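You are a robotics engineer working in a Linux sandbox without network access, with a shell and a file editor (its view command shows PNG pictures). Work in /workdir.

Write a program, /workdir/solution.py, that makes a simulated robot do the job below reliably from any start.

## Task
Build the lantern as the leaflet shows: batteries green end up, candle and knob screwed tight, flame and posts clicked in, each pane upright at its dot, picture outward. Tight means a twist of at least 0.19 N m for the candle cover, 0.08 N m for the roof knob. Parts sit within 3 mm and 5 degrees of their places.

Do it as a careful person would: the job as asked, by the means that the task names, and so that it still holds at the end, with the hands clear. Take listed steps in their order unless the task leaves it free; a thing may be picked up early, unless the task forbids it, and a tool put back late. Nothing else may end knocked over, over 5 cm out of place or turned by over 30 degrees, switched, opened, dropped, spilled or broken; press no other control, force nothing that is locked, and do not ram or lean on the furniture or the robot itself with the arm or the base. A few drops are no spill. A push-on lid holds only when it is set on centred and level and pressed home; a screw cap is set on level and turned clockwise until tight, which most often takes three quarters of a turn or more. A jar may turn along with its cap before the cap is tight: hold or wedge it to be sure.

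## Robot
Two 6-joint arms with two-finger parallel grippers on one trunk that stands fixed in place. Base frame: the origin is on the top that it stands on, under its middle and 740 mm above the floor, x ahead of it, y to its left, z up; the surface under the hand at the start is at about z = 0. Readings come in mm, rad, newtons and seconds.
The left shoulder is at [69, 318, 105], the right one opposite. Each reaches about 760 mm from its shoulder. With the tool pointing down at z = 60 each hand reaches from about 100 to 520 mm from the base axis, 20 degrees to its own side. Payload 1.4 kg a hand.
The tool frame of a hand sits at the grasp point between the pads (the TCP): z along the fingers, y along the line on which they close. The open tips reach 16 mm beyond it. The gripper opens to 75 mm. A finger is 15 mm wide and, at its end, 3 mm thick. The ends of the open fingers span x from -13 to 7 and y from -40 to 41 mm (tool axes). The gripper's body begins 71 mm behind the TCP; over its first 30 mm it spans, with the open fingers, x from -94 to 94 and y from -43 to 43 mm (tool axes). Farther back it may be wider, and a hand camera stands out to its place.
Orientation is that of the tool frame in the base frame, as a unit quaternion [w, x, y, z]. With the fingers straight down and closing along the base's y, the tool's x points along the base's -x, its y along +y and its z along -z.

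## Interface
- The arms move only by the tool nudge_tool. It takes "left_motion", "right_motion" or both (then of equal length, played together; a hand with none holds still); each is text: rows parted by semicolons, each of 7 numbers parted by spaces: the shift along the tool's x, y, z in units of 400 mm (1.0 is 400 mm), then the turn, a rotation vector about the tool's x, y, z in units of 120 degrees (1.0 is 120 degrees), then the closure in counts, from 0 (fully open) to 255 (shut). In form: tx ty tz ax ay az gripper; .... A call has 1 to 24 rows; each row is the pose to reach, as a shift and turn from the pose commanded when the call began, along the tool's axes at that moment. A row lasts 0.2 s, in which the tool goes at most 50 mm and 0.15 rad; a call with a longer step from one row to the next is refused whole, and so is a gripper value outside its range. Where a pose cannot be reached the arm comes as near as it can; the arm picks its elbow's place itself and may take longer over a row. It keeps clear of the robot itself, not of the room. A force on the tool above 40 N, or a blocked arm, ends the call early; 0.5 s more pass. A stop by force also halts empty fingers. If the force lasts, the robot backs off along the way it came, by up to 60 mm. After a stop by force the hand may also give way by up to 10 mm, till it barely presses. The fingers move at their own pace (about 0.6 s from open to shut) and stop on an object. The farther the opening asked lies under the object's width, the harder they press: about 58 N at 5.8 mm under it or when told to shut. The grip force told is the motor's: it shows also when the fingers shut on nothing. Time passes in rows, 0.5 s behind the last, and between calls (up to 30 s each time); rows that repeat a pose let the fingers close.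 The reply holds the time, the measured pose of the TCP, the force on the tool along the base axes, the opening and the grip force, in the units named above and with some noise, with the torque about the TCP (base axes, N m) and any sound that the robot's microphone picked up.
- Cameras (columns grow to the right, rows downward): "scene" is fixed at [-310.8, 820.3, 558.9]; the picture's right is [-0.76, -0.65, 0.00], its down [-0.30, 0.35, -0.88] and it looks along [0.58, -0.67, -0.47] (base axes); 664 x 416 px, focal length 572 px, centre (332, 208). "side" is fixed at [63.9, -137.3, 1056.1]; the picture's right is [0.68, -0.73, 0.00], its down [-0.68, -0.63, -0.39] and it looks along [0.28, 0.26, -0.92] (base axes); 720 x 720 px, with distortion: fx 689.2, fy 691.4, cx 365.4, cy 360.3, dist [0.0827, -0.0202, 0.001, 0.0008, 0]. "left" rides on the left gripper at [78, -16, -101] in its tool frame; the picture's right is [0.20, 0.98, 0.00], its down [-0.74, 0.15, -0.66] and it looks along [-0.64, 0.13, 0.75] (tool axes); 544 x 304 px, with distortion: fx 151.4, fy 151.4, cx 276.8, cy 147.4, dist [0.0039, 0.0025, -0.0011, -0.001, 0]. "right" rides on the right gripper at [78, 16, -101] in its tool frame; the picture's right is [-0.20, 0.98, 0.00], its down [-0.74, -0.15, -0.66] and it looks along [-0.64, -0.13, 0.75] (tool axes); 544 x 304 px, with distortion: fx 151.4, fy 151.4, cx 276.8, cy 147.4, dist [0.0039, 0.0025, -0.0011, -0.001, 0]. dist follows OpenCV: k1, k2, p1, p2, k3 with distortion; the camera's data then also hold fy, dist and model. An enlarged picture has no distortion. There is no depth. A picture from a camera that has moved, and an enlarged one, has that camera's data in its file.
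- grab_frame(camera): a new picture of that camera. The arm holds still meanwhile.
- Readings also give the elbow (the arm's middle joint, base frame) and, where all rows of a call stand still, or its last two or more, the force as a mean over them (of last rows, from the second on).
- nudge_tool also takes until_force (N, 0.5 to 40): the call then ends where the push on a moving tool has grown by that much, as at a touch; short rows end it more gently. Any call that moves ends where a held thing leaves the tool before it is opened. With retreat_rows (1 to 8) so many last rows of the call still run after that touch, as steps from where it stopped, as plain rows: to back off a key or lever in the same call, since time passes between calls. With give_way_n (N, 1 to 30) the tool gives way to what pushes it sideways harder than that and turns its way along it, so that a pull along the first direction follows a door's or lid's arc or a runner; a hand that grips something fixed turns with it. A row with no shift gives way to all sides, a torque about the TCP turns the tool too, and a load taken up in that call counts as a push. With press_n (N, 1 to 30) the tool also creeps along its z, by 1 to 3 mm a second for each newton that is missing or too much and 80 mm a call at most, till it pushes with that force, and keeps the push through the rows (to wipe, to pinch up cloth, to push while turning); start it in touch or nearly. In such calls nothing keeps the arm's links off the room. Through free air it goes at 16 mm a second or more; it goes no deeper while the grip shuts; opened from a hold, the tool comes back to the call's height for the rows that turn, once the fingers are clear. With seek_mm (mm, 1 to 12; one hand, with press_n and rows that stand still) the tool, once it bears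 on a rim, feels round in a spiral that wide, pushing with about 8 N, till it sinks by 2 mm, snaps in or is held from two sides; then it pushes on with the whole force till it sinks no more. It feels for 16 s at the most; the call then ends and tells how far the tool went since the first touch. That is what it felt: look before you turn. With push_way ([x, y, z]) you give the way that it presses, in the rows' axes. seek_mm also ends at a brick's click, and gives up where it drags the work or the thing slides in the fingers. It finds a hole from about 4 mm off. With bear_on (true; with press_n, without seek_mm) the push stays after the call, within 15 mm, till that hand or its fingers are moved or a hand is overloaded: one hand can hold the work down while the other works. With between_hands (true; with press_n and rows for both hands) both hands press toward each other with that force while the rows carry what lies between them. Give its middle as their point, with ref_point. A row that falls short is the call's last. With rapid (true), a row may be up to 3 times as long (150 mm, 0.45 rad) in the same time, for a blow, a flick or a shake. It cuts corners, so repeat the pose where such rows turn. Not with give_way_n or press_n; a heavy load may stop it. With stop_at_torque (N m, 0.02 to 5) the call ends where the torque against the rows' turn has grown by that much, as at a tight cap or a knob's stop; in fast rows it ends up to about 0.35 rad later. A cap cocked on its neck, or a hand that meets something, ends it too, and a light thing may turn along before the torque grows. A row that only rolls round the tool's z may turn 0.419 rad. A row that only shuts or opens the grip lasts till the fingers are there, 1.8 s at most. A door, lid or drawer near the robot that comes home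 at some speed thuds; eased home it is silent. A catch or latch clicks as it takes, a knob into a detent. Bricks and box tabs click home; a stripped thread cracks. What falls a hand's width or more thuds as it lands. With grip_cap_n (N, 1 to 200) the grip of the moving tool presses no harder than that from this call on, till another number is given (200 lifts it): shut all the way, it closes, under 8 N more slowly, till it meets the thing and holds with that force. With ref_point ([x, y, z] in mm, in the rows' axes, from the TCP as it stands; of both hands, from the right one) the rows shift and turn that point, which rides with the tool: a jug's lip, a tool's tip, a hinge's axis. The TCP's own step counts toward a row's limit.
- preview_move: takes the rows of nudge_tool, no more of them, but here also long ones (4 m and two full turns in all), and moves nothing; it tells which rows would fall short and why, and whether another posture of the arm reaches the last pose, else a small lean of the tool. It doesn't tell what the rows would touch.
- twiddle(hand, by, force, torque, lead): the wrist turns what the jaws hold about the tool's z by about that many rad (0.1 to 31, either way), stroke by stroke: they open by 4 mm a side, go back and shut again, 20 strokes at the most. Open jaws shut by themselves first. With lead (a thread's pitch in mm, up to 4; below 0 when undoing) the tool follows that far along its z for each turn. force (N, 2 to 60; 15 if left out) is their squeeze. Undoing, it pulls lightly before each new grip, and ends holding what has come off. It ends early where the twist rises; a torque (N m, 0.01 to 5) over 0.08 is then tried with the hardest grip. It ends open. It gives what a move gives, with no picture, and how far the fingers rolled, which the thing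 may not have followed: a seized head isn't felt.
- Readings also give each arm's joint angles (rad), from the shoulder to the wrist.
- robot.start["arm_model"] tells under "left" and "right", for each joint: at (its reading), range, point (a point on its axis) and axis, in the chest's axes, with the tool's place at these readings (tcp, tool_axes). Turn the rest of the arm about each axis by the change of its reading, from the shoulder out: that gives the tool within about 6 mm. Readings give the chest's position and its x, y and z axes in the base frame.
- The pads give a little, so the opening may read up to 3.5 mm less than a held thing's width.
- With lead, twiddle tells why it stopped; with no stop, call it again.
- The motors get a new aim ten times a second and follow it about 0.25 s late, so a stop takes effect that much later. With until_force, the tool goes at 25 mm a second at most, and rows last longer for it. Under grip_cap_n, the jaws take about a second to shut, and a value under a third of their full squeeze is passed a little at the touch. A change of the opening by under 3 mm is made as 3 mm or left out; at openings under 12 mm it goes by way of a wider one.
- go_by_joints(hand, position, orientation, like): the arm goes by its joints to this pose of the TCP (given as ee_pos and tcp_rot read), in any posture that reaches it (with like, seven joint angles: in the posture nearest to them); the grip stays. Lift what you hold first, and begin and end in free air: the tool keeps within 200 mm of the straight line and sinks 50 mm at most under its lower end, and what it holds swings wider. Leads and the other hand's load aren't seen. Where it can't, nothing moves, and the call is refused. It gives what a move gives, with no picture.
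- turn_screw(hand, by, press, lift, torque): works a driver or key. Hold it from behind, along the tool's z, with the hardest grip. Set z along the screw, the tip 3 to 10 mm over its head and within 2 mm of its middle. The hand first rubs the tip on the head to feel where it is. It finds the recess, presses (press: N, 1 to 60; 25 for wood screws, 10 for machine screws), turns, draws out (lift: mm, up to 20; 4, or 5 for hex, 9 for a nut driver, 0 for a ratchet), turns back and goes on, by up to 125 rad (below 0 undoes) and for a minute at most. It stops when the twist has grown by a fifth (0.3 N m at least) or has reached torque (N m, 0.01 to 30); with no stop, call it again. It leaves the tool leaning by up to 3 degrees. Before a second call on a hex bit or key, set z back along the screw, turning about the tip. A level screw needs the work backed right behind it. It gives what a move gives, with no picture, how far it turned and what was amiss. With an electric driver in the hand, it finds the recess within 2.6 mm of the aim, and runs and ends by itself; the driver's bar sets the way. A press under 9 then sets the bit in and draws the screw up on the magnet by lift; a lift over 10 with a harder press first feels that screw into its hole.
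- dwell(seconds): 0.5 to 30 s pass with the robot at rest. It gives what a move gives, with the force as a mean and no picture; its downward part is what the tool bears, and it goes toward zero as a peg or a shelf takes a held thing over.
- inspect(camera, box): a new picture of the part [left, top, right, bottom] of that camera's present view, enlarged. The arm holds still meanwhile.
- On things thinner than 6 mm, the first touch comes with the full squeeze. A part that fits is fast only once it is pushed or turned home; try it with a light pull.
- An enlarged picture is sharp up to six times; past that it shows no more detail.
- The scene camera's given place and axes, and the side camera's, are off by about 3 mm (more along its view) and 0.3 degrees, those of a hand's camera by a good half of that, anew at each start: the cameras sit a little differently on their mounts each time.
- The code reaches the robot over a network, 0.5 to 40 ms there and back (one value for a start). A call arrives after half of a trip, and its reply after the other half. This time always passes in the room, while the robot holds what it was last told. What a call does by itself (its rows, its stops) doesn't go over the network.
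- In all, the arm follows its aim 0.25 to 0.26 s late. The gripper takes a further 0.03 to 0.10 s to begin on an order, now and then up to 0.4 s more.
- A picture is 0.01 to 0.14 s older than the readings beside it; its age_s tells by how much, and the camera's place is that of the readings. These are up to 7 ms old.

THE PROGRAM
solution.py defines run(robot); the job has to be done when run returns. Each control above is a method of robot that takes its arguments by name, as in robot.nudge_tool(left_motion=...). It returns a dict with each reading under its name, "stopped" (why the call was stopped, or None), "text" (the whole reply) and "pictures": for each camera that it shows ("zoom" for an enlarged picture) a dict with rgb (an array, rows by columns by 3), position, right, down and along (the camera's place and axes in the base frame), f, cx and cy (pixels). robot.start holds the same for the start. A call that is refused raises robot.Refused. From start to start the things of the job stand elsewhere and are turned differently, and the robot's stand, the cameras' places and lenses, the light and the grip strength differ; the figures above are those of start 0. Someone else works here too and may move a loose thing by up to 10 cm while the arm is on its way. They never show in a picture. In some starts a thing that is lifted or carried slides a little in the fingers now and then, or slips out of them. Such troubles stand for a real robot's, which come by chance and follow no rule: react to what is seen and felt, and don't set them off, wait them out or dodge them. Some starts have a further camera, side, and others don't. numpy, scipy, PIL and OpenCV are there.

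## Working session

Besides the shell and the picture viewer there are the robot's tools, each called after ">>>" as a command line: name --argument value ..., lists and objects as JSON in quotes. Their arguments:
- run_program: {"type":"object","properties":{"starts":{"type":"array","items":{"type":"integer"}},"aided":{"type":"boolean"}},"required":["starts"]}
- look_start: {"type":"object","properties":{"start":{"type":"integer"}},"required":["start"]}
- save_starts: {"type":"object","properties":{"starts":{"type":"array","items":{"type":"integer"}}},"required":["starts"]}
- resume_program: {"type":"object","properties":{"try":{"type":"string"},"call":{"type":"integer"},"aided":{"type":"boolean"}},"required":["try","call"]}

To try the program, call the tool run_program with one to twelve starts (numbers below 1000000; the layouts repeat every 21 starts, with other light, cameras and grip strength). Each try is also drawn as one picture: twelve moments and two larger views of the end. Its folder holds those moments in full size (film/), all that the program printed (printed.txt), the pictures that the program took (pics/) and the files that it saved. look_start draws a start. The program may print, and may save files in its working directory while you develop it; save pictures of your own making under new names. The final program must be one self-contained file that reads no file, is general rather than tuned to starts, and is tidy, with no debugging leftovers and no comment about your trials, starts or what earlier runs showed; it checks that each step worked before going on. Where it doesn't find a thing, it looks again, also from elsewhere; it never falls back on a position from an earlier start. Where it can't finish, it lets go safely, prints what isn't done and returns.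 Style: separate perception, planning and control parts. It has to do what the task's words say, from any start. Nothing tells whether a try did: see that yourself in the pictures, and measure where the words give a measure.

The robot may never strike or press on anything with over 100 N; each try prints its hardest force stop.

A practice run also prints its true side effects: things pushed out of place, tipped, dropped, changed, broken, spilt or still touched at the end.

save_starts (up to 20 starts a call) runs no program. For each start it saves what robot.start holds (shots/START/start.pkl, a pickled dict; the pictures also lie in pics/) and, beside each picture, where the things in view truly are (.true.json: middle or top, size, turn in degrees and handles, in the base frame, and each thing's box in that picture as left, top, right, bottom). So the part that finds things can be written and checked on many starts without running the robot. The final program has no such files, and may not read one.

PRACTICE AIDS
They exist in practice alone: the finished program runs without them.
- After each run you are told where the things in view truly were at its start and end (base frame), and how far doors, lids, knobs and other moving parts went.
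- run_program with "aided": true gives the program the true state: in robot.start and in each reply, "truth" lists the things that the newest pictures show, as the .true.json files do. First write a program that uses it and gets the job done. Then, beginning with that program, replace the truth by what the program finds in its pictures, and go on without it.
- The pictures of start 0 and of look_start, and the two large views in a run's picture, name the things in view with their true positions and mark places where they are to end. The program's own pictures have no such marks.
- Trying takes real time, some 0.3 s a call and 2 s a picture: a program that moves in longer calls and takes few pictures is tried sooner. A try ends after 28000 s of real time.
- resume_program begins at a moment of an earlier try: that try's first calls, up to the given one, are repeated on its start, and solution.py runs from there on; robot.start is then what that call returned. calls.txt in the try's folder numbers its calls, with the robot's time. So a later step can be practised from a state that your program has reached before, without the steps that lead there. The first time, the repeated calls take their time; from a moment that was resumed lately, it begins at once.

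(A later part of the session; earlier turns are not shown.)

>>> run_program --starts '[300,301,302,303,306,308]'

```text
start 300: the program ran to its end; ended at 251 s after 391 calls; force stops 0; side effects: none; picture: runs/069_start300/film.png
truly, at the start (base frame, mm): lantern base middle [316.0, 129.0, 19.0], turned -119.0 degrees; battery middle [488.0, 60.0, 25.0], turned 119.0 degrees; battery middle [184.0, 237.0, 25.0], turned 97.0 degrees; battery middle [431.0, -5.0, 25.0], turned -165.0 degrees; giraffe pane middle [303.0, 338.0, 60.0], turned -96.0 degrees; fish pane middle [399.0, 448.0, 60.0], turned -96.0 degrees; flower pane middle [320.0, 457.0, 60.0], turned -96.0 degrees; butterfly pane middle [381.0, 330.0, 59.0], turned -96.0 degrees; top frame middle [443.0, -167.0, 22.0], turned -105.0 degrees; lantern roof middle [496.0, 177.0, 35.0], turned 0.0 degrees; candle cover middle [293.0, -247.0, 31.0], turned -27.0 degrees; flame tip middle [164.0, 69.0, 6.0], turned 146.0 degrees; lantern post middle [471.0, 457.0, 71.0], turned -87.0 degrees; lantern post middle [474.0, 405.0, 71.0], turned -87.0 degrees; lantern post middle [476.0, 353.0, 71.0], turned -87.0 degrees; lantern post middle [479.0, 302.0, 71.0], turned -87.0 degrees
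truly, at the end (base frame, mm): lantern base middle [316.0, 129.0, 19.0], turned -119.0 degrees; battery middle [488.0, 60.0, 25.0], turned 119.0 degrees; battery middle [184.0, 237.0, 25.0], turned 97.0 degrees; battery middle [431.0, -5.0, 25.0], turned -165.0 degrees; giraffe pane middle [303.0, 338.0, 60.0], turned -96.0 degrees; fish pane middle [399.0, 448.0, 60.0], turned -96.0 degrees; flower pane middle [320.0, 457.0, 60.0], turned -96.0 degrees; butterfly pane middle [381.0, 330.0, 59.0], turned -96.0 degrees; top frame middle [443.0, -168.0, 22.0], turned -105.0 degrees; lantern roof middle [496.0, 177.0, 35.0], turned 0.0 degrees; candle cover middle [294.0, -248.0, 31.0], turned -26.0 degrees; flame tip middle [164.0, 69.0, 6.0], turned 146.0 degrees; lantern post middle [471.0, 457.0, 71.0], turned -87.0 degrees; lantern post middle [474.0, 405.0, 71.0], turned -87.0 degrees; lantern post middle [476.0, 353.0, 71.0], turned -87.0 degrees; lantern post middle [479.0, 302.0, 71.0], turned -87.0 degrees

start 301: the program ran to its end; ended at 210 s after 255 calls; force stops 0; side effects: none; picture: runs/069_start301/film.png
truly, at the start (base frame, mm): lantern base middle [308.0, 174.0, 19.0], turned -94.0 degrees; battery middle [296.0, -211.0, 25.0], turned -179.0 degrees; battery middle [347.0, -24.0, 25.0], turned 177.0 degrees; battery middle [179.0, -92.0, 25.0], turned -75.0 degrees; giraffe pane middle [298.0, 388.0, 60.0], turned -100.0 degrees; fish pane middle [402.0, 491.0, 60.0], turned -100.0 degrees; flower pane middle [324.0, 505.0, 60.0], turned -100.0 degrees; butterfly pane middle [381.0, 373.0, 60.0], turned -100.0 degrees; top frame middle [454.0, -51.0, 22.0], turned -82.0 degrees; lantern roof middle [467.0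, 152.0, 35.0], turned 93.0 degrees; candle cover middle [172.0, 204.0, 31.0], turned 91.0 degrees; flame tip middle [186.0, 30.0, 6.0], turned -24.0 degrees; lantern post middle [484.0, 512.0, 71.0], turned -87.0 degrees; lantern post middle [487.0, 460.0, 71.0], turned -87.0 degrees; lantern post middle [490.0, 408.0, 71.0], turned -87.0 degrees; lantern post middle [493.0, 356.0, 71.0], turned -87.0 degrees
truly, at the end (base frame, mm): lantern base middle [308.0, 174.0, 19.0], turned -94.0 degrees; battery middle [296.0, -211.0, 25.0], turned -179.0 degrees; battery middle [347.0, -24.0, 25.0], turned 177.0 degrees; battery middle [179.0, -92.0, 25.0], turned -75.0 degrees; giraffe pane middle [298.0, 388.0, 60.0], turned -100.0 degrees; fish pane middle [402.0, 491.0, 60.0], turned -100.0 degrees; flower pane middle [324.0, 505.0, 60.0], turned -100.0 degrees; butterfly pane middle [381.0, 373.0, 60.0], turned -100.0 degrees; top frame middle [454.0, -51.0, 22.0], turned -82.0 degrees; lantern roof middle [467.0, 152.0, 35.0], turned 93.0 degrees; candle cover middle [172.0, 204.0, 31.0], turned 91.0 degrees; flame tip middle [186.0, 30.0, 6.0], turned -24.0 degrees; lantern post middle [484.0, 512.0, 71.0], turned -87.0 degrees; lantern post middle [487.0, 460.0, 71.0], turned -87.0 degrees; lantern post middle [490.0, 408.0, 71.0], turned -87.0 degrees; lantern post middle [493.0, 356.0, 71.0], turned -87.0 degrees

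start 302: the program ran to its end; ended at 236 s after 441 calls; force stops 0; side effects: none; picture: runs/069_start302/film.png
truly, at the start (base frame, mm): lantern base middle [254.0, -158.0, 19.0], turned 43.0 degrees; battery middle [436.0, -323.0, 25.0], turned -76.0 degrees; battery middle [172.0, -376.0, 25.0], turned -107.0 degrees; battery middle [371.0, -369.0, 25.0], turned 154.0 degrees; giraffe pane middle [285.0, 37.0, 60.0], turned -100.0 degrees; fish pane middle [389.0, 140.0, 60.0], turned -100.0 degrees; flower pane middle [310.0, 154.0, 60.0], turned -100.0 degrees; butterfly pane middle [368.0, 22.0, 60.0], turned -100.0 degrees; top frame middle [472.0, -466.0, 22.0], turned -90.0 degrees; lantern roof middle [465.0, -170.0, 35.0], turned 15.0 degrees; candle cover middle [376.0, -309.0, 31.0], turned -82.0 degrees; flame tip middle [142.0, -315.0, 6.0], turned -166.0 degrees; lantern post middle [559.0, 171.0, 71.0], turned -111.0 degrees; lantern post middle [540.0, 122.0, 71.0], turned -111.0 degrees; lantern post middle [522.0, 73.0, 71.0], turned -111.0 degrees; lantern post middle [503.0, 25.0, 71.0], turned -111.0 degrees
truly, at the end (base frame, mm): lantern base middle [254.0, -158.0, 19.0], turned 43.0 degrees; battery middle [436.0, -323.0, 25.0], turned -76.0 degrees; battery middle [172.0, -376.0, 25.0], turned -107.0 degrees; battery middle [371.0, -369.0, 25.0], turned 154.0 degrees; giraffe pane middle [285.0, 37.0, 60.0], turned -100.0 degrees; fish pane middle [389.0, 140.0, 60.0], turned -100.0 degrees; flower pane middle [310.0, 154.0, 60.0], turned -100.0 degrees; butterfly pane middle [368.0, 22.0, 60.0], turned -100.0 degrees; top frame middle [472.0, -466.0, 22.0], turned -90.0 degrees; lantern roof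 middle [468.0, -169.0, 35.0], turned 17.0 degrees; candle cover middle [376.0, -309.0, 31.0], turned -82.0 degrees; flame tip middle [142.0, -315.0, 6.0], turned -166.0 degrees; lantern post middle [559.0, 171.0, 71.0], turned -111.0 degrees; lantern post middle [540.0, 122.0, 71.0], turned -111.0 degrees; lantern post middle [522.0, 73.0, 71.0], turned -111.0 degrees; lantern post middle [503.0, 25.0, 71.0], turned -111.0 degrees

start 303: the program ran to its end; ended at 328 s after 672 calls; force stops 0; side effects: none; picture: runs/069_start303/film.png
truly, at the start (base frame, mm): lantern base middle [195.0, -146.0, 19.0], turned 7.0 degrees; battery middle [333.0, -114.0, 25.0], turned -149.0 degrees; battery middle [321.0, -477.0, 25.0], turned 139.0 degrees; battery middle [328.0, -260.0, 25.0], turned -171.0 degrees; giraffe pane middle [275.0, 43.0, 60.0], turned -93.0 degrees; fish pane middle [366.0, 158.0, 60.0], turned -93.0 degrees; flower pane middle [286.0, 162.0, 60.0], turned -93.0 degrees; butterfly pane middle [359.0, 38.0, 60.0], turned -93.0 degrees; top frame middle [480.0, -454.0, 22.0], turned -81.0 degrees; lantern roof middle [449.0, -252.0, 35.0], turned -102.0 degrees; candle cover middle [252.0, -571.0, 31.0], turned 47.0 degrees; flame tip middle [361.0, -541.0, 6.0], turned -10.0 degrees; lantern post middle [520.0, 148.0, 71.0], turned -96.0 degrees; lantern post middle [514.0, 96.0, 71.0], turned -96.0 degrees; lantern post middle [509.0, 45.0, 71.0], turned -96.0 degrees; lantern post middle [503.0, -7.0, 71.0], turned -96.0 degrees
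truly, at the end (base frame, mm): lantern base middle [195.0, -146.0, 19.0], turned 7.0 degrees; battery middle [333.0, -114.0, 25.0], turned -149.0 degrees; battery middle [321.0, -477.0, 25.0], turned 139.0 degrees; battery middle [328.0, -260.0, 25.0], turned -171.0 degrees; giraffe pane middle [275.0, 43.0, 60.0], turned -93.0 degrees; fish pane middle [366.0, 158.0, 60.0], turned -93.0 degrees; flower pane middle [286.0, 162.0, 60.0], turned -93.0 degrees; butterfly pane middle [359.0, 38.0, 60.0], turned -93.0 degrees; top frame middle [481.0, -454.0, 22.0], turned -81.0 degrees; lantern roof middle [449.0, -252.0, 35.0], turned -102.0 degrees; candle cover middle [252.0, -571.0, 31.0], turned 47.0 degrees; flame tip middle [361.0, -541.0, 6.0], turned -10.0 degrees; lantern post middle [520.0, 148.0, 71.0], turned -96.0 degrees; lantern post middle [514.0, 96.0, 71.0], turned -96.0 degrees; lantern post middle [509.0, 45.0, 71.0], turned -96.0 degrees; lantern post middle [503.0, -7.0, 71.0], turned -96.0 degrees

start 306: the program ran to its end; ended at 197 s after 315 calls; force stops 0; side effects: none; picture: runs/069_start306/film.png
truly, at the start (base frame, mm): lantern base middle [230.0, 118.0, 19.0], turned 176.0 degrees; battery middle [337.0, -151.0, 25.0], turned 71.0 degrees; battery middle [467.0, 160.0, 25.0], turned 2.0 degrees; battery middle [166.0, -34.0, 25.0], turned 24.0 degrees; giraffe pane middle [193.0, 290.0, 60.0], turned -88.0 degrees; fish pane middle [274.0, 413.0, 60.0], turned -88.0 degrees; flower pane middle [194.0, 410.0, 60.0], turned -88.0 degrees; butterfly pane middle [278.0, 293.0, 60.0], turned -88.0 degrees; top frame middle [447.0, -187.0, 22.0], turned -60.0 degrees; lantern roof middle [479.0,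 55.0, 35.0], turned -90.0 degrees; candle cover middle [125.0, -103.0, 31.0], turned 8.0 degrees; flame tip middle [367.0, 43.0, 6.0], turned -156.0 degrees; lantern post middle [409.0, 507.0, 71.0], turned -89.0 degrees; lantern post middle [410.0, 455.0, 71.0], turned -89.0 degrees; lantern post middle [410.0, 403.0, 71.0], turned -89.0 degrees; lantern post middle [411.0, 359.0, 72.0], turned -89.0 degrees
truly, at the end (base frame, mm): lantern base middle [230.0, 118.0, 19.0], turned 176.0 degrees; battery middle [337.0, -151.0, 25.0], turned 71.0 degrees; battery middle [467.0, 160.0, 25.0], turned 2.0 degrees; battery middle [166.0, -34.0, 25.0], turned 24.0 degrees; giraffe pane middle [193.0, 290.0, 60.0], turned -88.0 degrees; fish pane middle [274.0, 413.0, 60.0], turned -88.0 degrees; flower pane middle [194.0, 410.0, 60.0], turned -88.0 degrees; butterfly pane middle [278.0, 293.0, 60.0], turned -88.0 degrees; top frame middle [447.0, -187.0, 22.0], turned -60.0 degrees; lantern roof middle [479.0, 55.0, 35.0], turned -90.0 degrees; candle cover middle [125.0, -103.0, 31.0], turned 8.0 degrees; flame tip middle [367.0, 43.0, 6.0], turned -156.0 degrees; lantern post middle [409.0, 507.0, 71.0], turned -89.0 degrees; lantern post middle [410.0, 455.0, 71.0], turned -89.0 degrees; lantern post middle [410.0, 403.0, 71.0], turned -89.0 degrees; lantern post middle [411.0, 359.0, 72.0], turned -89.0 degrees

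start 308: the program ran to its end; ended at 281 s after 483 calls; force stops 0; side effects: none; picture: runs/069_start308/film.png
truly, at the start (base frame, mm): lantern base middle [225.0, 174.0, 19.0], turned -84.0 degrees; battery middle [452.0, 305.0, 25.0], turned 111.0 degrees; battery middle [75.0, -156.0, 25.0], turned 177.0 degrees; battery middle [56.0, 146.0, 25.0], turned -65.0 degrees; giraffe pane middle [193.0, 347.0, 60.0], turned -84.0 degrees; fish pane middle [264.0, 475.0, 60.0], turned -84.0 degrees; flower pane middle [185.0, 466.0, 60.0], turned -84.0 degrees; butterfly pane middle [277.0, 356.0, 60.0], turned -84.0 degrees; top frame middle [399.0, -128.0, 22.0], turned -76.0 degrees; lantern roof middle [417.0, 162.0, 35.0], turned 80.0 degrees; candle cover middle [320.0, 20.0, 31.0], turned -75.0 degrees; flame tip middle [146.0, -86.0, 6.0], turned 56.0 degrees; lantern post middle [364.0, 510.0, 71.0], turned -85.0 degrees; lantern post middle [369.0, 459.0, 71.0], turned -85.0 degrees; lantern post middle [373.0, 407.0, 71.0], turned -85.0 degrees; lantern post middle [377.0, 355.0, 71.0], turned -85.0 degrees
truly, at the end (base frame, mm): lantern base middle [225.0, 174.0, 19.0], turned -84.0 degrees; battery middle [452.0, 305.0, 25.0], turned 111.0 degrees; battery middle [75.0, -156.0, 25.0], turned 177.0 degrees; battery middle [56.0, 146.0, 25.0], turned -65.0 degrees; giraffe pane middle [193.0, 347.0, 60.0], turned -84.0 degrees; fish pane middle [264.0, 475.0, 60.0], turned -84.0 degrees; flower pane middle [185.0, 466.0, 60.0], turned -84.0 degrees; butterfly pane middle [277.0, 356.0, 60.0], turned -84.0 degrees; top frame middle [392.0, -139.0, 22.0], turned -74.0 degrees; lantern roof middle [417.0, 162.0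, 35.0], turned 80.0 degrees; candle cover middle [320.0, 20.0, 31.0], turned -75.0 degrees; flame tip middle [146.0, -86.0, 6.0], turned 56.0 degrees; lantern post middle [364.0, 510.0, 71.0], turned -85.0 degrees; lantern post middle [369.0, 459.0, 71.0], turned -85.0 degrees; lantern post middle [373.0, 407.0, 71.0], turned -85.0 degrees; lantern post middle [377.0, 355.0, 71.0], turned -85.0 degrees
```

```bash
cd /workdir && for s in 300 301 302 303 306 308; do echo "== $s"; grep -h "TEST\|Traceback\|Error" runs/069_start$s/log.txt | cut -c1-150; done
```

```text
== 300
TEST plan knob 1.4651443293021738 left
TEST trouble Dropped('the knob has slipped out of the fingers')
TEST stopover 7.499442023167474 90
TEST trouble Trouble('the fingers do not come down round the knob')
TEST stopover 8.803717669828915 90
TEST plan knob 1.3069591696749645 left
TEST picked knob share 0.9 tries 4
TEST FORCED drop knob [356.44 -38.72 112.17]
TEST FAIL find Trouble('the knob is not to be found')
== 301
TEST stopover 15.06865420581166 90
TEST stopover 15.061036870927758 89
TEST stopover 16.305270264319276 89
TEST stopover 16.954335442007775 89
TEST stopover 16.94928867473804 89
TEST stopover 18.41764205116911 89
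TEST stopover 19.674728095324834 88
TEST stopover 18.552066961260092 89
TEST stopover 20.568280802573558 89
TEST FAIL pick knob
== 302
TEST plan knob 1.254043353307042 right
TEST picked knob share 0.8214285714285714 tries 1
TEST FORCED drop knob [ 339.69 -239.32  181.18]
TEST found knob [ 357.97 -186.96   10.9 ] tilt 90 calls 22
TEST stopover 9.253461433724413 90
TEST plan knob 1.516250828778714 right
TEST picked knob share 0.8666666666666667 tries 2
TEST FORCED drop knob [ 177.69 -437.32  110.94]
TEST found knob [ 199.72 -608.12   10.9 ] tilt 90 calls 43
TEST stopover inf 90
TEST trouble Stranded('the knob cannot be brought to its seat from where it is')
TEST stopover inf 90
TEST trouble Stranded('the knob cannot be brought to its seat from where it is')
TEST stopover inf 90
TEST trouble Stranded('the knob cannot be brought to its seat from where it is')
TEST stopover inf 90
TEST trouble Stranded('the knob cannot be brought to its seat from where it is')
TEST stopover inf 90
TEST trouble Stranded('the knob cannot be brought to its seat from where it is')
TEST stopover inf 90
TEST trouble Stranded('the knob cannot be brought to its seat from where it is')
TEST stopover inf 90
TEST trouble Stranded('the knob cannot be brought to its seat from where it is')
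TEST stopover inf 90
TEST trouble Stranded('the knob cannot be brought to its seat from where it is')
TEST stopover inf 90
TEST trouble Stranded('the knob cannot be brought to its seat from where it is')
TEST FAIL pick knob
== 303
TEST plan knob 1.2563760351925168 right
TEST picked knob share 0.75 tries 1
TEST FORCED drop knob [ 338.24 -416.34   94.28]
TEST found knob [ 395.95 -406.67   10.9 ] tilt 90 calls 140
TEST stopover 9.893802302565735 90
TEST plan knob 1.3436145316161805 right
TEST picked knob share 0.967741935483871 tries 2
TEST FORCED drop knob [ 338.24 -389.34   74.95]
TEST found knob [ 282.58 -194.62   10.95] tilt 123 calls 49
TEST stopover inf 123
TEST trouble Stranded('the knob cannot be brought to its seat from where it is')
TEST stopover inf 123
TEST trouble Stranded('the knob cannot be brought to its seat from where it is')
TEST stopover inf 123
TEST trouble Stranded('the knob cannot be brought to its seat from where it is')
TEST stopover inf 123
TEST trouble Stranded('the knob cannot be brought to its seat from where it is')
TEST stopover inf 123
TEST trouble Stranded('the knob cannot be brought to its seat from where it is')
TEST stopover inf 123
TEST trouble Stranded('the knob cannot be brought to its seat from where it is')
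TEST stopover inf 123
TEST trouble Stranded('the knob cannot be brought to its seat from where it is')
TEST stopover inf 123
TEST trouble Stranded('the knob cannot be brought to its seat from where it is')
TEST stopover inf 123
TEST trouble Stranded('the knob cannot be brought to its seat from where it is')
TEST FAIL pick knob
== 306
TEST plan knob 1.827872969024319 right
TEST picked knob share 0.9 tries 1
TEST FORCED drop knob [350.02 -37.74  93.28]
TEST found knob [289.84 -46.72  10.9 ] tilt 90 calls 33
TEST stopover 43.64199328396462 90
TEST stopover 60.51197632617732 93
TEST stopover inf 93
TEST trouble Stranded('the knob cannot be brought to its seat from where it is')
TEST stopover 48.911051563637294 90
TEST stopover 62.7352135114619 92
TEST stopover 65.5793286343521 92
TEST stopover inf 92
TEST trouble Stranded('the knob cannot be brought to its seat from where it is')
TEST stopover 55.85275253646516 90
TEST stopover 68.05075280345947 92
TEST FAIL pick knob
== 308
TEST plan knob 1.2546744273821726 right
TEST picked knob share 0.8571428571428571 tries 1
TEST FORCED drop knob [286.64 -61.16 122.03]
TEST found knob [430.85 -42.32  10.9 ] tilt 90 calls 143
TEST stopover 50.64130161656747 90
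TEST stopover 54.938245029878296 91
TEST stopover 63.00383779171912 91
TEST trouble Lost('the knob is not where it was expected')
TEST stopover 59.79746886950466 90
TEST stopover 56.481090736841175 90
TEST stopover 64.48977970903235 91
TEST stopover 58.21032602778787 91
TEST stopover 57.47430712866015 91
TEST stopover inf 91
TEST trouble Stranded('the knob cannot be brought to its seat from where it is')
TEST FAIL pick knob
```

```bash
cd /workdir && awk '/TEST stopover/{f=1} f' runs/069_start301/log.txt | head -90 | cut -c1-190
```

```text
TEST stopover 15.06865420581166 90
  c121 t71.3 nudge_tool right rows16  pos [378.7, 66.0, 55.1] F [3.2, 3.6, 0.7] M [-0.1, 0.08, -0.09] w 41.1 0.1  
  v0122_007 right f625 knob:0.91 n [45] chi 0.5
  c123 t72.1 nudge_tool right rows1  pos [381.6, 67.0, 45.6] F [-2.3, -2.7, 0.4] M [0.0, 0.0, -0.03] w 41.1 0.0  
  v0124_008 right f625 knob:0.84 n [45] chi 1.0
  c125 t73.1 nudge_tool right rows2  pos [381.0, 69.3, 28.3] F [-5.8, -4.8, -0.9] M [0.02, -0.06, -0.11] w 41.1 0.0  
  v0126_009 right f620 knob:0.89 n [45] chi 0.4
  c127 t74.2 nudge_tool right rows3  pos [380.8, 68.6, 19.7] F [4.0, 4.0, 0.9] M [-0.09, 0.0, -0.03] w 41.1 0.1  
  v0128_010 right f624 knob:0.84 n [45] chi 0.6
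     miss [-0.9  0.3 -1.4]
  c129 t75.0 nudge_tool right rows1  pos [379.3, 69.1, 16.5] F [-2.5, -1.7, -0.5] M [0.03, -0.01, 0.01] w 35.0 0.2  
  c130 t75.9 nudge_tool right rows1  pos [379.5, 69.0, 16.7] F [0.5, 0.7, 0.2] M [0.01, 0.03, 0.01] w 29.9 0.0  
  c131 t76.8 nudge_tool right rows1  pos [380.1, 68.7, 17.0] F [2.0, 1.9, 0.3] M [-0.05, 0.05, -0.03] w 26.9 20.6  
  c132 t77.8 nudge_tool right rows1  pos [379.6, 69.1, 16.8] F [-0.2, 0.5, 0.9] M [-0.02, 0.02, -0.02] w 34.7 0.1  
  c133 t79.3 nudge_tool right rows5  pos [380.5, 67.3, 46.3] F [-2.5, -1.7, -3.1] M [0.04, -0.05, -0.05] w 34.7 0.1  
  v0134_011 right f654 knob:0.91 n [45] chi 1.0
TEST stopover 15.061036870927758 89
  c135 t83.9 nudge_tool right rows16  pos [250.8, -304.1, 307.5] F [0.2, -1.4, 3.0] M [0.02, 0.03, 0.02] w 34.7 0.0  
  c136 t88.0 nudge_tool left rows18  pos [365.3, 79.2, 59.7] F [-1.5, 1.5, -0.9] M [-0.03, 0.01, 0.03] w 41.1 0.1  
  v0137_012 left f785 knob:0.82 n [44] chi 0.8
  c138 t88.8 nudge_tool left rows1  pos [363.6, 81.0, 50.1] F [0.5, -1.1, 0.5] M [0.04, 0.01, 0.01] w 41.1 0.0  
  v0139_013 left f743 knob:0.80 n [44] chi 0.2
  c140 t89.8 nudge_tool left rows2  pos [363.7, 80.8, 32.3] F [1.3, -0.7, 1.0] M [0.01, 0.05, 0.0] w 41.1 0.0  
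  v0141_014 left f674 knob:0.80 n [45] chi 0.2
  c142 t90.9 nudge_tool left rows3  pos [363.9, 80.2, 21.7] F [0.2, -0.4, 1.8] M [0.04, -0.02, -0.01] w 41.1 0.0  
  v0143_015 left f625 knob:0.82 n [45] chi 0.2
     miss [ 0.3  0.9 -0.4]
  c144 t91.7 nudge_tool left rows1  pos [363.4, 80.5, 19.3] F [0.9, -0.2, -0.7] M [0.03, 0.01, 0.0] w 35.0 0.1  
  c145 t92.6 nudge_tool left rows1  pos [363.1, 80.1, 19.3] F [0.0, -1.0, 0.2] M [0.01, -0.01, -0.05] w 29.9 0.0  
  c146 t93.7 nudge_tool left rows1  pos [363.3, 80.3, 19.3] F [-0.6, -1.1, -0.3] M [0.03, 0.02, -0.01] w 26.9 21.1  
  c147 t95.2 nudge_tool left rows1  pos [363.2, 80.0, 19.2] F [0.2, 0.7, 0.5] M [0.0, 0.02, -0.01] w 35.0 0.1  
  c148 t96.7 nudge_tool left rows5  pos [363.1, 82.0, 50.5] F [1.2, -1.4, -1.1] M [-0.01, 0.01, 0.01] w 35.0 0.0  
  v0149_016 left f749 knob:0.84 n [43] chi 0.8
TEST stopover 16.305270264319276 89
  c150 t102.0 nudge_tool left rows19  pos [259.5, 292.1, 335.7] F [-0.2, -0.5, 0.4] M [0.02, -0.04, -0.03] w 35.0 0.1  
  c151 t105.7 nudge_tool right rows16  pos [379.5, 70.1, 56.2] F [-1.3, -1.3, 0.1] M [-0.03, 0.05, -0.02] w 40.8 0.1  
  v0152_017 right f616 knob:0.87 n [45] chi 0.3
  c153 t106.5 nudge_tool right rows1  pos [382.2, 73.5, 48.4] F [5.0, 5.1, 0.8] M [-0.03, 0.06, 0.07] w 40.8 0.1  
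  v0154_018 right f593 knob:0.87 n [45] chi 0.4
  c155 t107.4 nudge_tool right rows2  pos [381.3, 72.7, 31.3] F [-0.2, 0.5, 1.2] M [0.01, 0.01, 0.03] w 40.8 0.0  
  v0156_019 right f606 knob:0.78 n [45] chi 0.5
  c157 t108.8 nudge_tool right rows4  pos [382.3, 70.4, 17.9] F [-2.8, -2.1, -0.6] M [0.01, -0.03, -0.03] w 40.8 0.0  
  v0158_020 right f615 knob:0.89 n [46] chi 0.1
     miss [0.8 0.1 0.8]
  c159 t109.6 nudge_tool right rows1  pos [382.8, 71.1, 18.0] F [0.5, 0.8, 0.0] M [0.01, 0.04, 0.01] w 34.7 0.1  
  c160 t110.5 nudge_tool right rows1  pos [382.4, 70.7, 16.7] F [0.6, 0.6, -0.1] M [0.0, 0.02, -0.03] w 29.9 0.1  
  c161 t111.2 nudge_tool right rows1  pos [382.4, 70.7, 16.7] F [-1.0, 0.4, -0.1] M [-0.01, 0.03, -0.03] w 27.2 21.5  
  c162 t112.1 nudge_tool right rows1  pos [382.5, 70.9, 16.7] F [-0.4, -0.7, 0.2] M [0.05, -0.02, -0.03] w 35.0 0.1  
  c163 t113.7 nudge_tool right rows5  pos [382.7, 70.4, 46.9] F [0.7, 0.4, -0.7] M [0.02, -0.04, 0.02] w 35.0 0.1  
  v0164_021 right f620 knob:0.91 n [45] chi 1.5
TEST stopover 16.954335442007775 89
  c165 t116.3 nudge_tool right rows6  pos [381.6, 70.9, 55.1] F [-3.3, -3.7, -0.4] M [0.08, -0.08, 0.1] w 40.8 0.1  
  v0166_022 right f593 knob:0.82 n [45] chi 0.5
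  c167 t117.3 nudge_tool right rows2  pos [381.1, 70.1, 43.6] F [0.5, 0.5, 0.9] M [-0.02, 0.05, 0.0] w 40.8 0.0  
  v0168_023 right f616 knob:0.87 n [45] chi 0.2
  c169 t118.3 nudge_tool right rows2  pos [381.0, 69.4, 26.3] F [-0.5, -0.5, 0.9] M [-0.03, 0.02, -0.06] w 40.8 0.0  
  v0170_024 right f644 knob:0.95 n [44] chi 0.2
  c171 t119.7 nudge_tool right rows4  pos [380.1, 69.6, 14.7] F [-0.1, -0.7, 1.7] M [-0.03, 0.05, 0.03] w 40.8 0.1  
  v0172_025 right f659 knob:0.89 n [45] chi 0.2
     miss [-0.6  0.  -0.3]
  c173 t120.6 nudge_tool right rows1  pos [380.9, 68.6, 14.2] F [-0.1, 0.4, 0.1] M [-0.03, -0.03, -0.03] w 35.0 0.1  
  c174 t121.5 nudge_tool right rows1  pos [381.1, 68.9, 13.4] F [-0.8, 0.3, -0.6] M [-0.01, 0.01, -0.01] w 29.9 0.1  
  c175 t122.7 nudge_tool right rows1  pos [381.6, 69.2, 13.3] F [0.2, 1.2, -0.2] M [-0.06, 0.02, -0.05] w 26.9 21.3  
  c176 t123.9 nudge_tool right rows1  pos [381.0, 68.5, 11.6] F [1.3, -0.4, 0.2] M [0.0, 0.01, -0.01] w 34.7 0.0  
  c177 t125.4 nudge_tool right rows5  pos [381.5, 67.7, 42.7] F [1.1, 2.4, -1.2] M [0.05, -0.04, -0.01] w 34.7 0.1  
  v0178_026 right f644 knob:0.91 n [45] chi 0.9
TEST stopover 16.94928867473804 89
  c179 t130.0 nudge_tool right rows15  pos [248.6, -305.8, 307.7] F [1.0, 1.3, -0.4] M [0.03, -0.03, -0.05] w 34.7 0.0  
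  c180 t134.3 nudge_tool left rows19  pos [364.9, 81.3, 59.5] F [-2.4, 2.9, -0.2] M [-0.08, 0.0, -0.04] w 40.8 0.0  
  v0181_027 left f778 knob:0.84 n [44] chi 0.3
  c182 t135.1 nudge_tool left rows1  pos [364.9, 81.6, 49.7] F [-3.2, 4.2, 0.2] M [0.0, 0.06, -0.05] w 40.8 0.1  
  v0183_028 left f743 knob:0.80 n [44] chi 0.3
  c184 t136.0 nudge_tool left rows2  pos [365.0, 80.6, 32.1] F [0.0, 1.2, 1.5] M [0.03, 0.0, -0.03] w 40.8 0.1  
  v0185_029 left f670 knob:0.80 n [45] chi 0.2
  c186 t137.2 nudge_tool left rows3  pos [364.7, 79.7, 21.3] F [1.5, -1.5, 1.2] M [0.02, 0.02, -0.02] w 40.8 0.1  
  v0187_030 left f620 knob:0.82 n [45] chi 0.2
     miss [-0.5  0.7 -0.6]
  c188 t138.2 nudge_tool left rows1  pos [365.7, 80.7, 20.4] F [4.2, -3.8, -0.1] M [0.1, -0.02, 0.03] w 35.0 0.1  
  c189 t139.1 nudge_tool left rows1  pos [364.7, 80.6, 19.4] F [0.8, -0.7, 0.3] M [0.04, 0.03, -0.05] w 29.9 0.0  
  c190 t139.8 nudge_tool left rows1  pos [364.4, 80.6, 19.4] F [0.4, 0.6, -1.0] M [0.02, -0.03, 0.02] w 26.9 19.9  
  c191 t140.7 nudge_tool left rows1  pos [364.6, 80.7, 19.4] F [0.6, 1.0, -0.2] M [-0.03, -0.01, -0.02] w 35.0 0.0  
  c192 t142.2 nudge_tool left rows5  pos [364.9, 82.4, 51.1] F [-0.4, 0.3, -1.7] M [0.0, -0.01, -0.02] w 35.0 0.0  
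  v0193_031 left f756 knob:0.82 n [44] chi 0.7
TEST stopover 18.41764205116911 89
  c194 t147.5 nudge_tool left rows19  pos [259.4, 293.5, 334.5] F [0.0, -2.1, -1.8] M [0.01, -0.07, 0.05] w 35.0 0.2  
  c195 t151.2 nudge_tool right rows16  pos [382.3, 71.2, 59.0] F [-0.6, -1.2, 0.0] M [-0.06, 0.06, -0.02] w 40.8 0.1  
  v0196_032 right f616 knob:0.87 n [46] chi 0.8
  c197 t152.2 nudge_tool right rows2  pos [385.3, 71.8, 47.4] F [2.9, 2.3, 1.3] M [-0.11, 0.02, -0.04] w 40.8 0.1  
  v0198_033 right f606 knob:0.89 n [45] chi 0.4
  c199 t153.2 nudge_tool right rows2  pos [383.1, 72.6, 31.2] F [1.3, 0.8, 0.8] M [-0.03, 0.03, 0.03] w 40.8 0.1  
```

```bash
cd /workdir && awk '/TEST plan/{f=1} f' runs/069_start300/log.txt | head -32 | cut -c1-190; echo; grep -n "plan knob" -A3 runs/068_start301/log.txt | head -20 | cut -c1-190
```

```text
TEST plan knob 1.4651443293021738 left
  c121 t72.3 nudge_tool left rows24  pos [221.6, -58.6, 58.4] F [-0.2, 3.2, -0.7] M [-0.01, -0.02, 0.02] w 40.9 0.1  
  v0122_007 left f704 knob:0.78 n [40] chi 1.8
  c123 t73.2 nudge_tool left rows1  pos [220.7, -55.5, 48.0] F [-1.2, 5.9, -0.9] M [-0.03, -0.01, -0.07] w 40.9 0.0  
  v0124_008 left f659 knob:0.90 n [40] chi 0.7
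  c125 t73.9 nudge_tool left rows1  pos [221.4, -57.4, 36.9] F [2.0, -5.0, 1.4] M [0.06, 0.06, -0.01] w 40.9 0.0  
  v0126_009 left f620 knob:0.93 n [44] chi 0.8
  c127 t75.0 nudge_tool left rows3  pos [222.5, -55.9, 25.6] F [0.3, -1.3, 1.7] M [0.08, 0.04, 0.04] w 40.9 0.1  
  v0128_010 left f580 knob:0.89 n [44] chi 0.7
     miss [-0.4 -0.1 -0.4]
  c129 t76.0 nudge_tool left rows1  pos [221.6, -55.4, 25.4] F [0.5, 0.4, 0.2] M [0.01, 0.03, 0.01] w 22.6 60.2  
  c130 t77.7 nudge_tool left rows5  pos [222.6, -53.6, 60.8] F [0.3, 1.0, -1.1] M [-0.03, -0.02, 0.02] w 0.0 34.3 STOP stopped in row 5 (left hand): the held thing left the tool; the command
TEST trouble Dropped('the knob has slipped out of the fingers')
feel_loads:2304 < play:2294 < play:69 < line:2367 < hover:2375 < lift:2558 < take_up:2563 < pick:2570 < take:16
=== CP 130 t78 real106 cpu24 trouble
  c131 t78.6 nudge_tool left rows1  pos [222.4, -53.7, 60.6] F [0.4, 0.7, 0.2] M [0.02, 0.01, -0.03] w 13.9 0.0  
  c132 t79.3 go_by_joints left rows1  pos [222.4, -53.7, 60.6] F [-0.4, -0.6, -0.2] M [-0.01, 0.01, 0.0] w 13.9 0.2  
  c133 t80.3 nudge_tool left rows2  pos [222.1, -53.0, 67.0] F [-0.4, 0.2, -1.8] M [-0.01, 0.02, 0.0] w 13.9 0.0  
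  c134 t85.7 nudge_tool left rows24  pos [255.0, 300.7, 319.7] F [-0.3, -0.4, -0.2] M [-0.01, -0.02, -0.05] w 13.9 0.1  
  c135 t89.2 nudge_tool right rows15  pos [204.4, -153.2, 164.8] F [-0.3, -1.5, 0.1] M [-0.09, -0.02, 0.05] w 75.1 0.1  
     bearings  ['post rack', 'base', 'pane rack', 'roof'] [86.8  91.49 79.79 56.26] [270 244 151  76] 4.7
     sight post rack 0.87 270 [475.5  374.57  -0.32]
     sight base 0.91 244 [316.15 123.85  -0.01]
     sight pane rack 0.8 151 [351.48 388.83   0.13]
     sight roof 0.56 76 [497.4  172.31   0.27]
     sight battery 0.88 50 [488.17  55.08  -0.13]
     sight flame 0.86 46 [150.27  74.76   5.79]
     sight bar 0.96 51 [261.67 -89.81   0.06]
     hunch knob 0.9 [ 161.92 -177.87   10.9 ]
     hunch knob 0.57 [ 168.84 -166.29   10.9 ]
     hunch knob 0.53 [ 168.84 -189.44   10.9 ]
     sight knob 0.92 43 [ 162.86 -177.46   11.12]

1154:     plan knob [('shift_over', 9.4)] ['right' '45']
1155-  c925 t816.7 nudge_tool left rows6  pos [258.8, 292.4, 332.8] F [0.2, -2.7, 3.1] M [-0.03, 0.14, 0.09] w 42.5 0.0  
1156-  c926 t820.3 nudge_tool right rows15  pos [376.4, 68.9, 48.7] F [-4.0, -6.0, 0.1] M [-0.03, 0.03, -0.03] w 41.1 0.1  
1157-     jolted jolt knob 0.25 0.6829268292682927 9.911117012963926 27.470322534840573
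```

```bash
cd /workdir && grep -h "plan knob \[('shift_over'" runs/06[26]_*/printed.txt runs/0[456]*/log.txt 2>/dev/null | sed 's/.*shift_over., //; s/).*//' | sort -n | tr '\n' ' '; echo; grep -n "def plan_stopover" -A36 src/i_plan.py; awk '/TEST FORCED/{f=1} f' runs/069_start300/log.txt | grep "knob" | head -50
```

```text
8.2 9.3 9.3 9.4 9.5 10.5 12.7 12.8 
398:def plan_stopover(belief, thing, seat, area):
399-    """The best way to set a thing down elsewhere so that a second grip seats it: cost, hand, grip and the tool's pose there.
400-
401-    A thing that can stand is stood up; it may be let go of with a lean from which it rights itself.
402-    One that lies head down is only laid level, for another stopover.
403-    """
404-    kind, tilt = thing.kind, tilt_of(belief.frame(thing))
405-    low = kind in (FLAME, POST) or tilt > HEAD_DOWN
406-    rest = on_table(kind, lying(kind) if low else shift())
407-    if low:
408-        attitudes, leans = [rest, rest @ turn_z(math.pi)], np.zeros(2)
409-    else:
410-        leans = vec(0, -0.3, 0.3, -0.6, 0.6) if tilt > 0.7 else vec(0)
411-        attitudes = [on_table(kind, turn_y(lean * math.atan2(kind.radius, kind.middle[2]))) for lean in leans]
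412-    places = table_poses(belief, thing, area, max(apply(rest, kind.points)[:, 0].max(), kind.radius, 25) + 10)
413-    rooms = {hand: Room(belief, hand, open_for(kind), ignore=[thing], other=REST) for hand in HANDS}
414-    if not len(places):
415-        return np.inf, None, None, None
416-
417-    def costs(hand, tools, before):
418-        cost, useful = np.full(tools.shape[:-2], np.inf), np.isfinite(before)
419-        cost[..., useful] = rate(rooms[hand], tools[..., useful, :, :], 16, 40) + before[useful]
420-        return cost
421-
422-    seconds, again = grips_of(kind, lies(kind, rest)), gripping(kind, rest)
423-    again = places[:, None, None] @ again[::1 + len(again) // 8]
424-    seating = {hand: np.zeros(len(seconds)) if tilt > HEAD_DOWN else seat_costs(belief, hand, thing, seat, seconds) for hand in HANDS}
425-    onward = np.min([costs(hand, again, seating[hand]) for hand in HANDS], (0, 2, 3))
426-    tools, plans = (places[:, None] @ np.array(attitudes))[:, :, None] @ grips_for(belief, thing), []
427-    for hand in HANDS:
428-        taking, grips = pick_costs(belief, hand, thing, SKEWS)
429-        cost = costs(hand, tools, taking) + onward[:, None, None] + 2 * np.abs(leans)[:, None]
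430-        best = np.unravel_index(cost.argmin(), cost.shape)
431-        plans.append((cost[best], hand, grips[best[2]], tools[best]))
432-    return min(plans, key=lambda plan: plan[0])
433-
434-
TEST FORCED drop knob [356.44 -38.72 112.17]
     hunch knob 0.45 [ 597.34 -126.52   17.16]
     hunch knob 0.41 [ 584.9  -143.88   17.16]
     sight knob 0.61 28 [ 587.08 -138.48   16.84]
     sight knob 0.42 36 [ 587.32 -138.78   16.83]
     sight knob 0.29 44 [ 587.26 -138.82   16.8 ]
     hunch knob 0.32 [631.98 -31.15  10.9 ]
     hunch knob 0.31 [628.88   5.41  10.9 ]
     hunch knob 0.31 [604.37 -18.02  10.9 ]
     hunch knob 0.3 [624.3  -20.92   6.  ]
     hunch knob 0.47 [433.29 674.68  10.9 ]
     hunch knob 0.47 [ 598.99 -125.86   17.16]
     hunch knob 0.46 [294. 658.   6.]
     sight knob 0.67 27 [430.91 669.53  11.8 ]
     sight knob 0.19 44 [431.29 669.4   11.8 ]
     hunch knob 0.43 [321.75 475.53  25.79]
     hunch knob 0.42 [306.75 478.53  25.79]
     hunch knob 0.41 [304.29 479.07  10.9 ]
     hunch knob 0.51 [ 598.99 -126.41   17.16]
     hunch knob 0.55 [400.29 356.03  10.9 ]
     hunch knob 0.55 [389.69 350.49  32.04]
     hunch knob 0.52 [389.45 372.49  10.9 ]
     hunch knob 0.68 [390.9  372.78  25.79]
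     hunch knob 0.66 [409.11 408.54  10.9 ]
     hunch knob 0.61 [416.45 429.48  10.9 ]
     hunch knob 0.5 [ 600.11 -131.39   17.16]
     hunch knob 0.33 [411.93 348.17  32.05]
     hunch knob 0.33 [410.78 358.47  17.16]
     hunch knob 0.32 [399.95 152.86  17.16]
     hunch knob 0.62 [419.45 447.26  10.9 ]
     hunch knob 0.6 [415.11 432.32  10.9 ]
     hunch knob 0.6 [401.31 405.43  25.79]
TEST FAIL find Trouble('the knob is not to be found')
```

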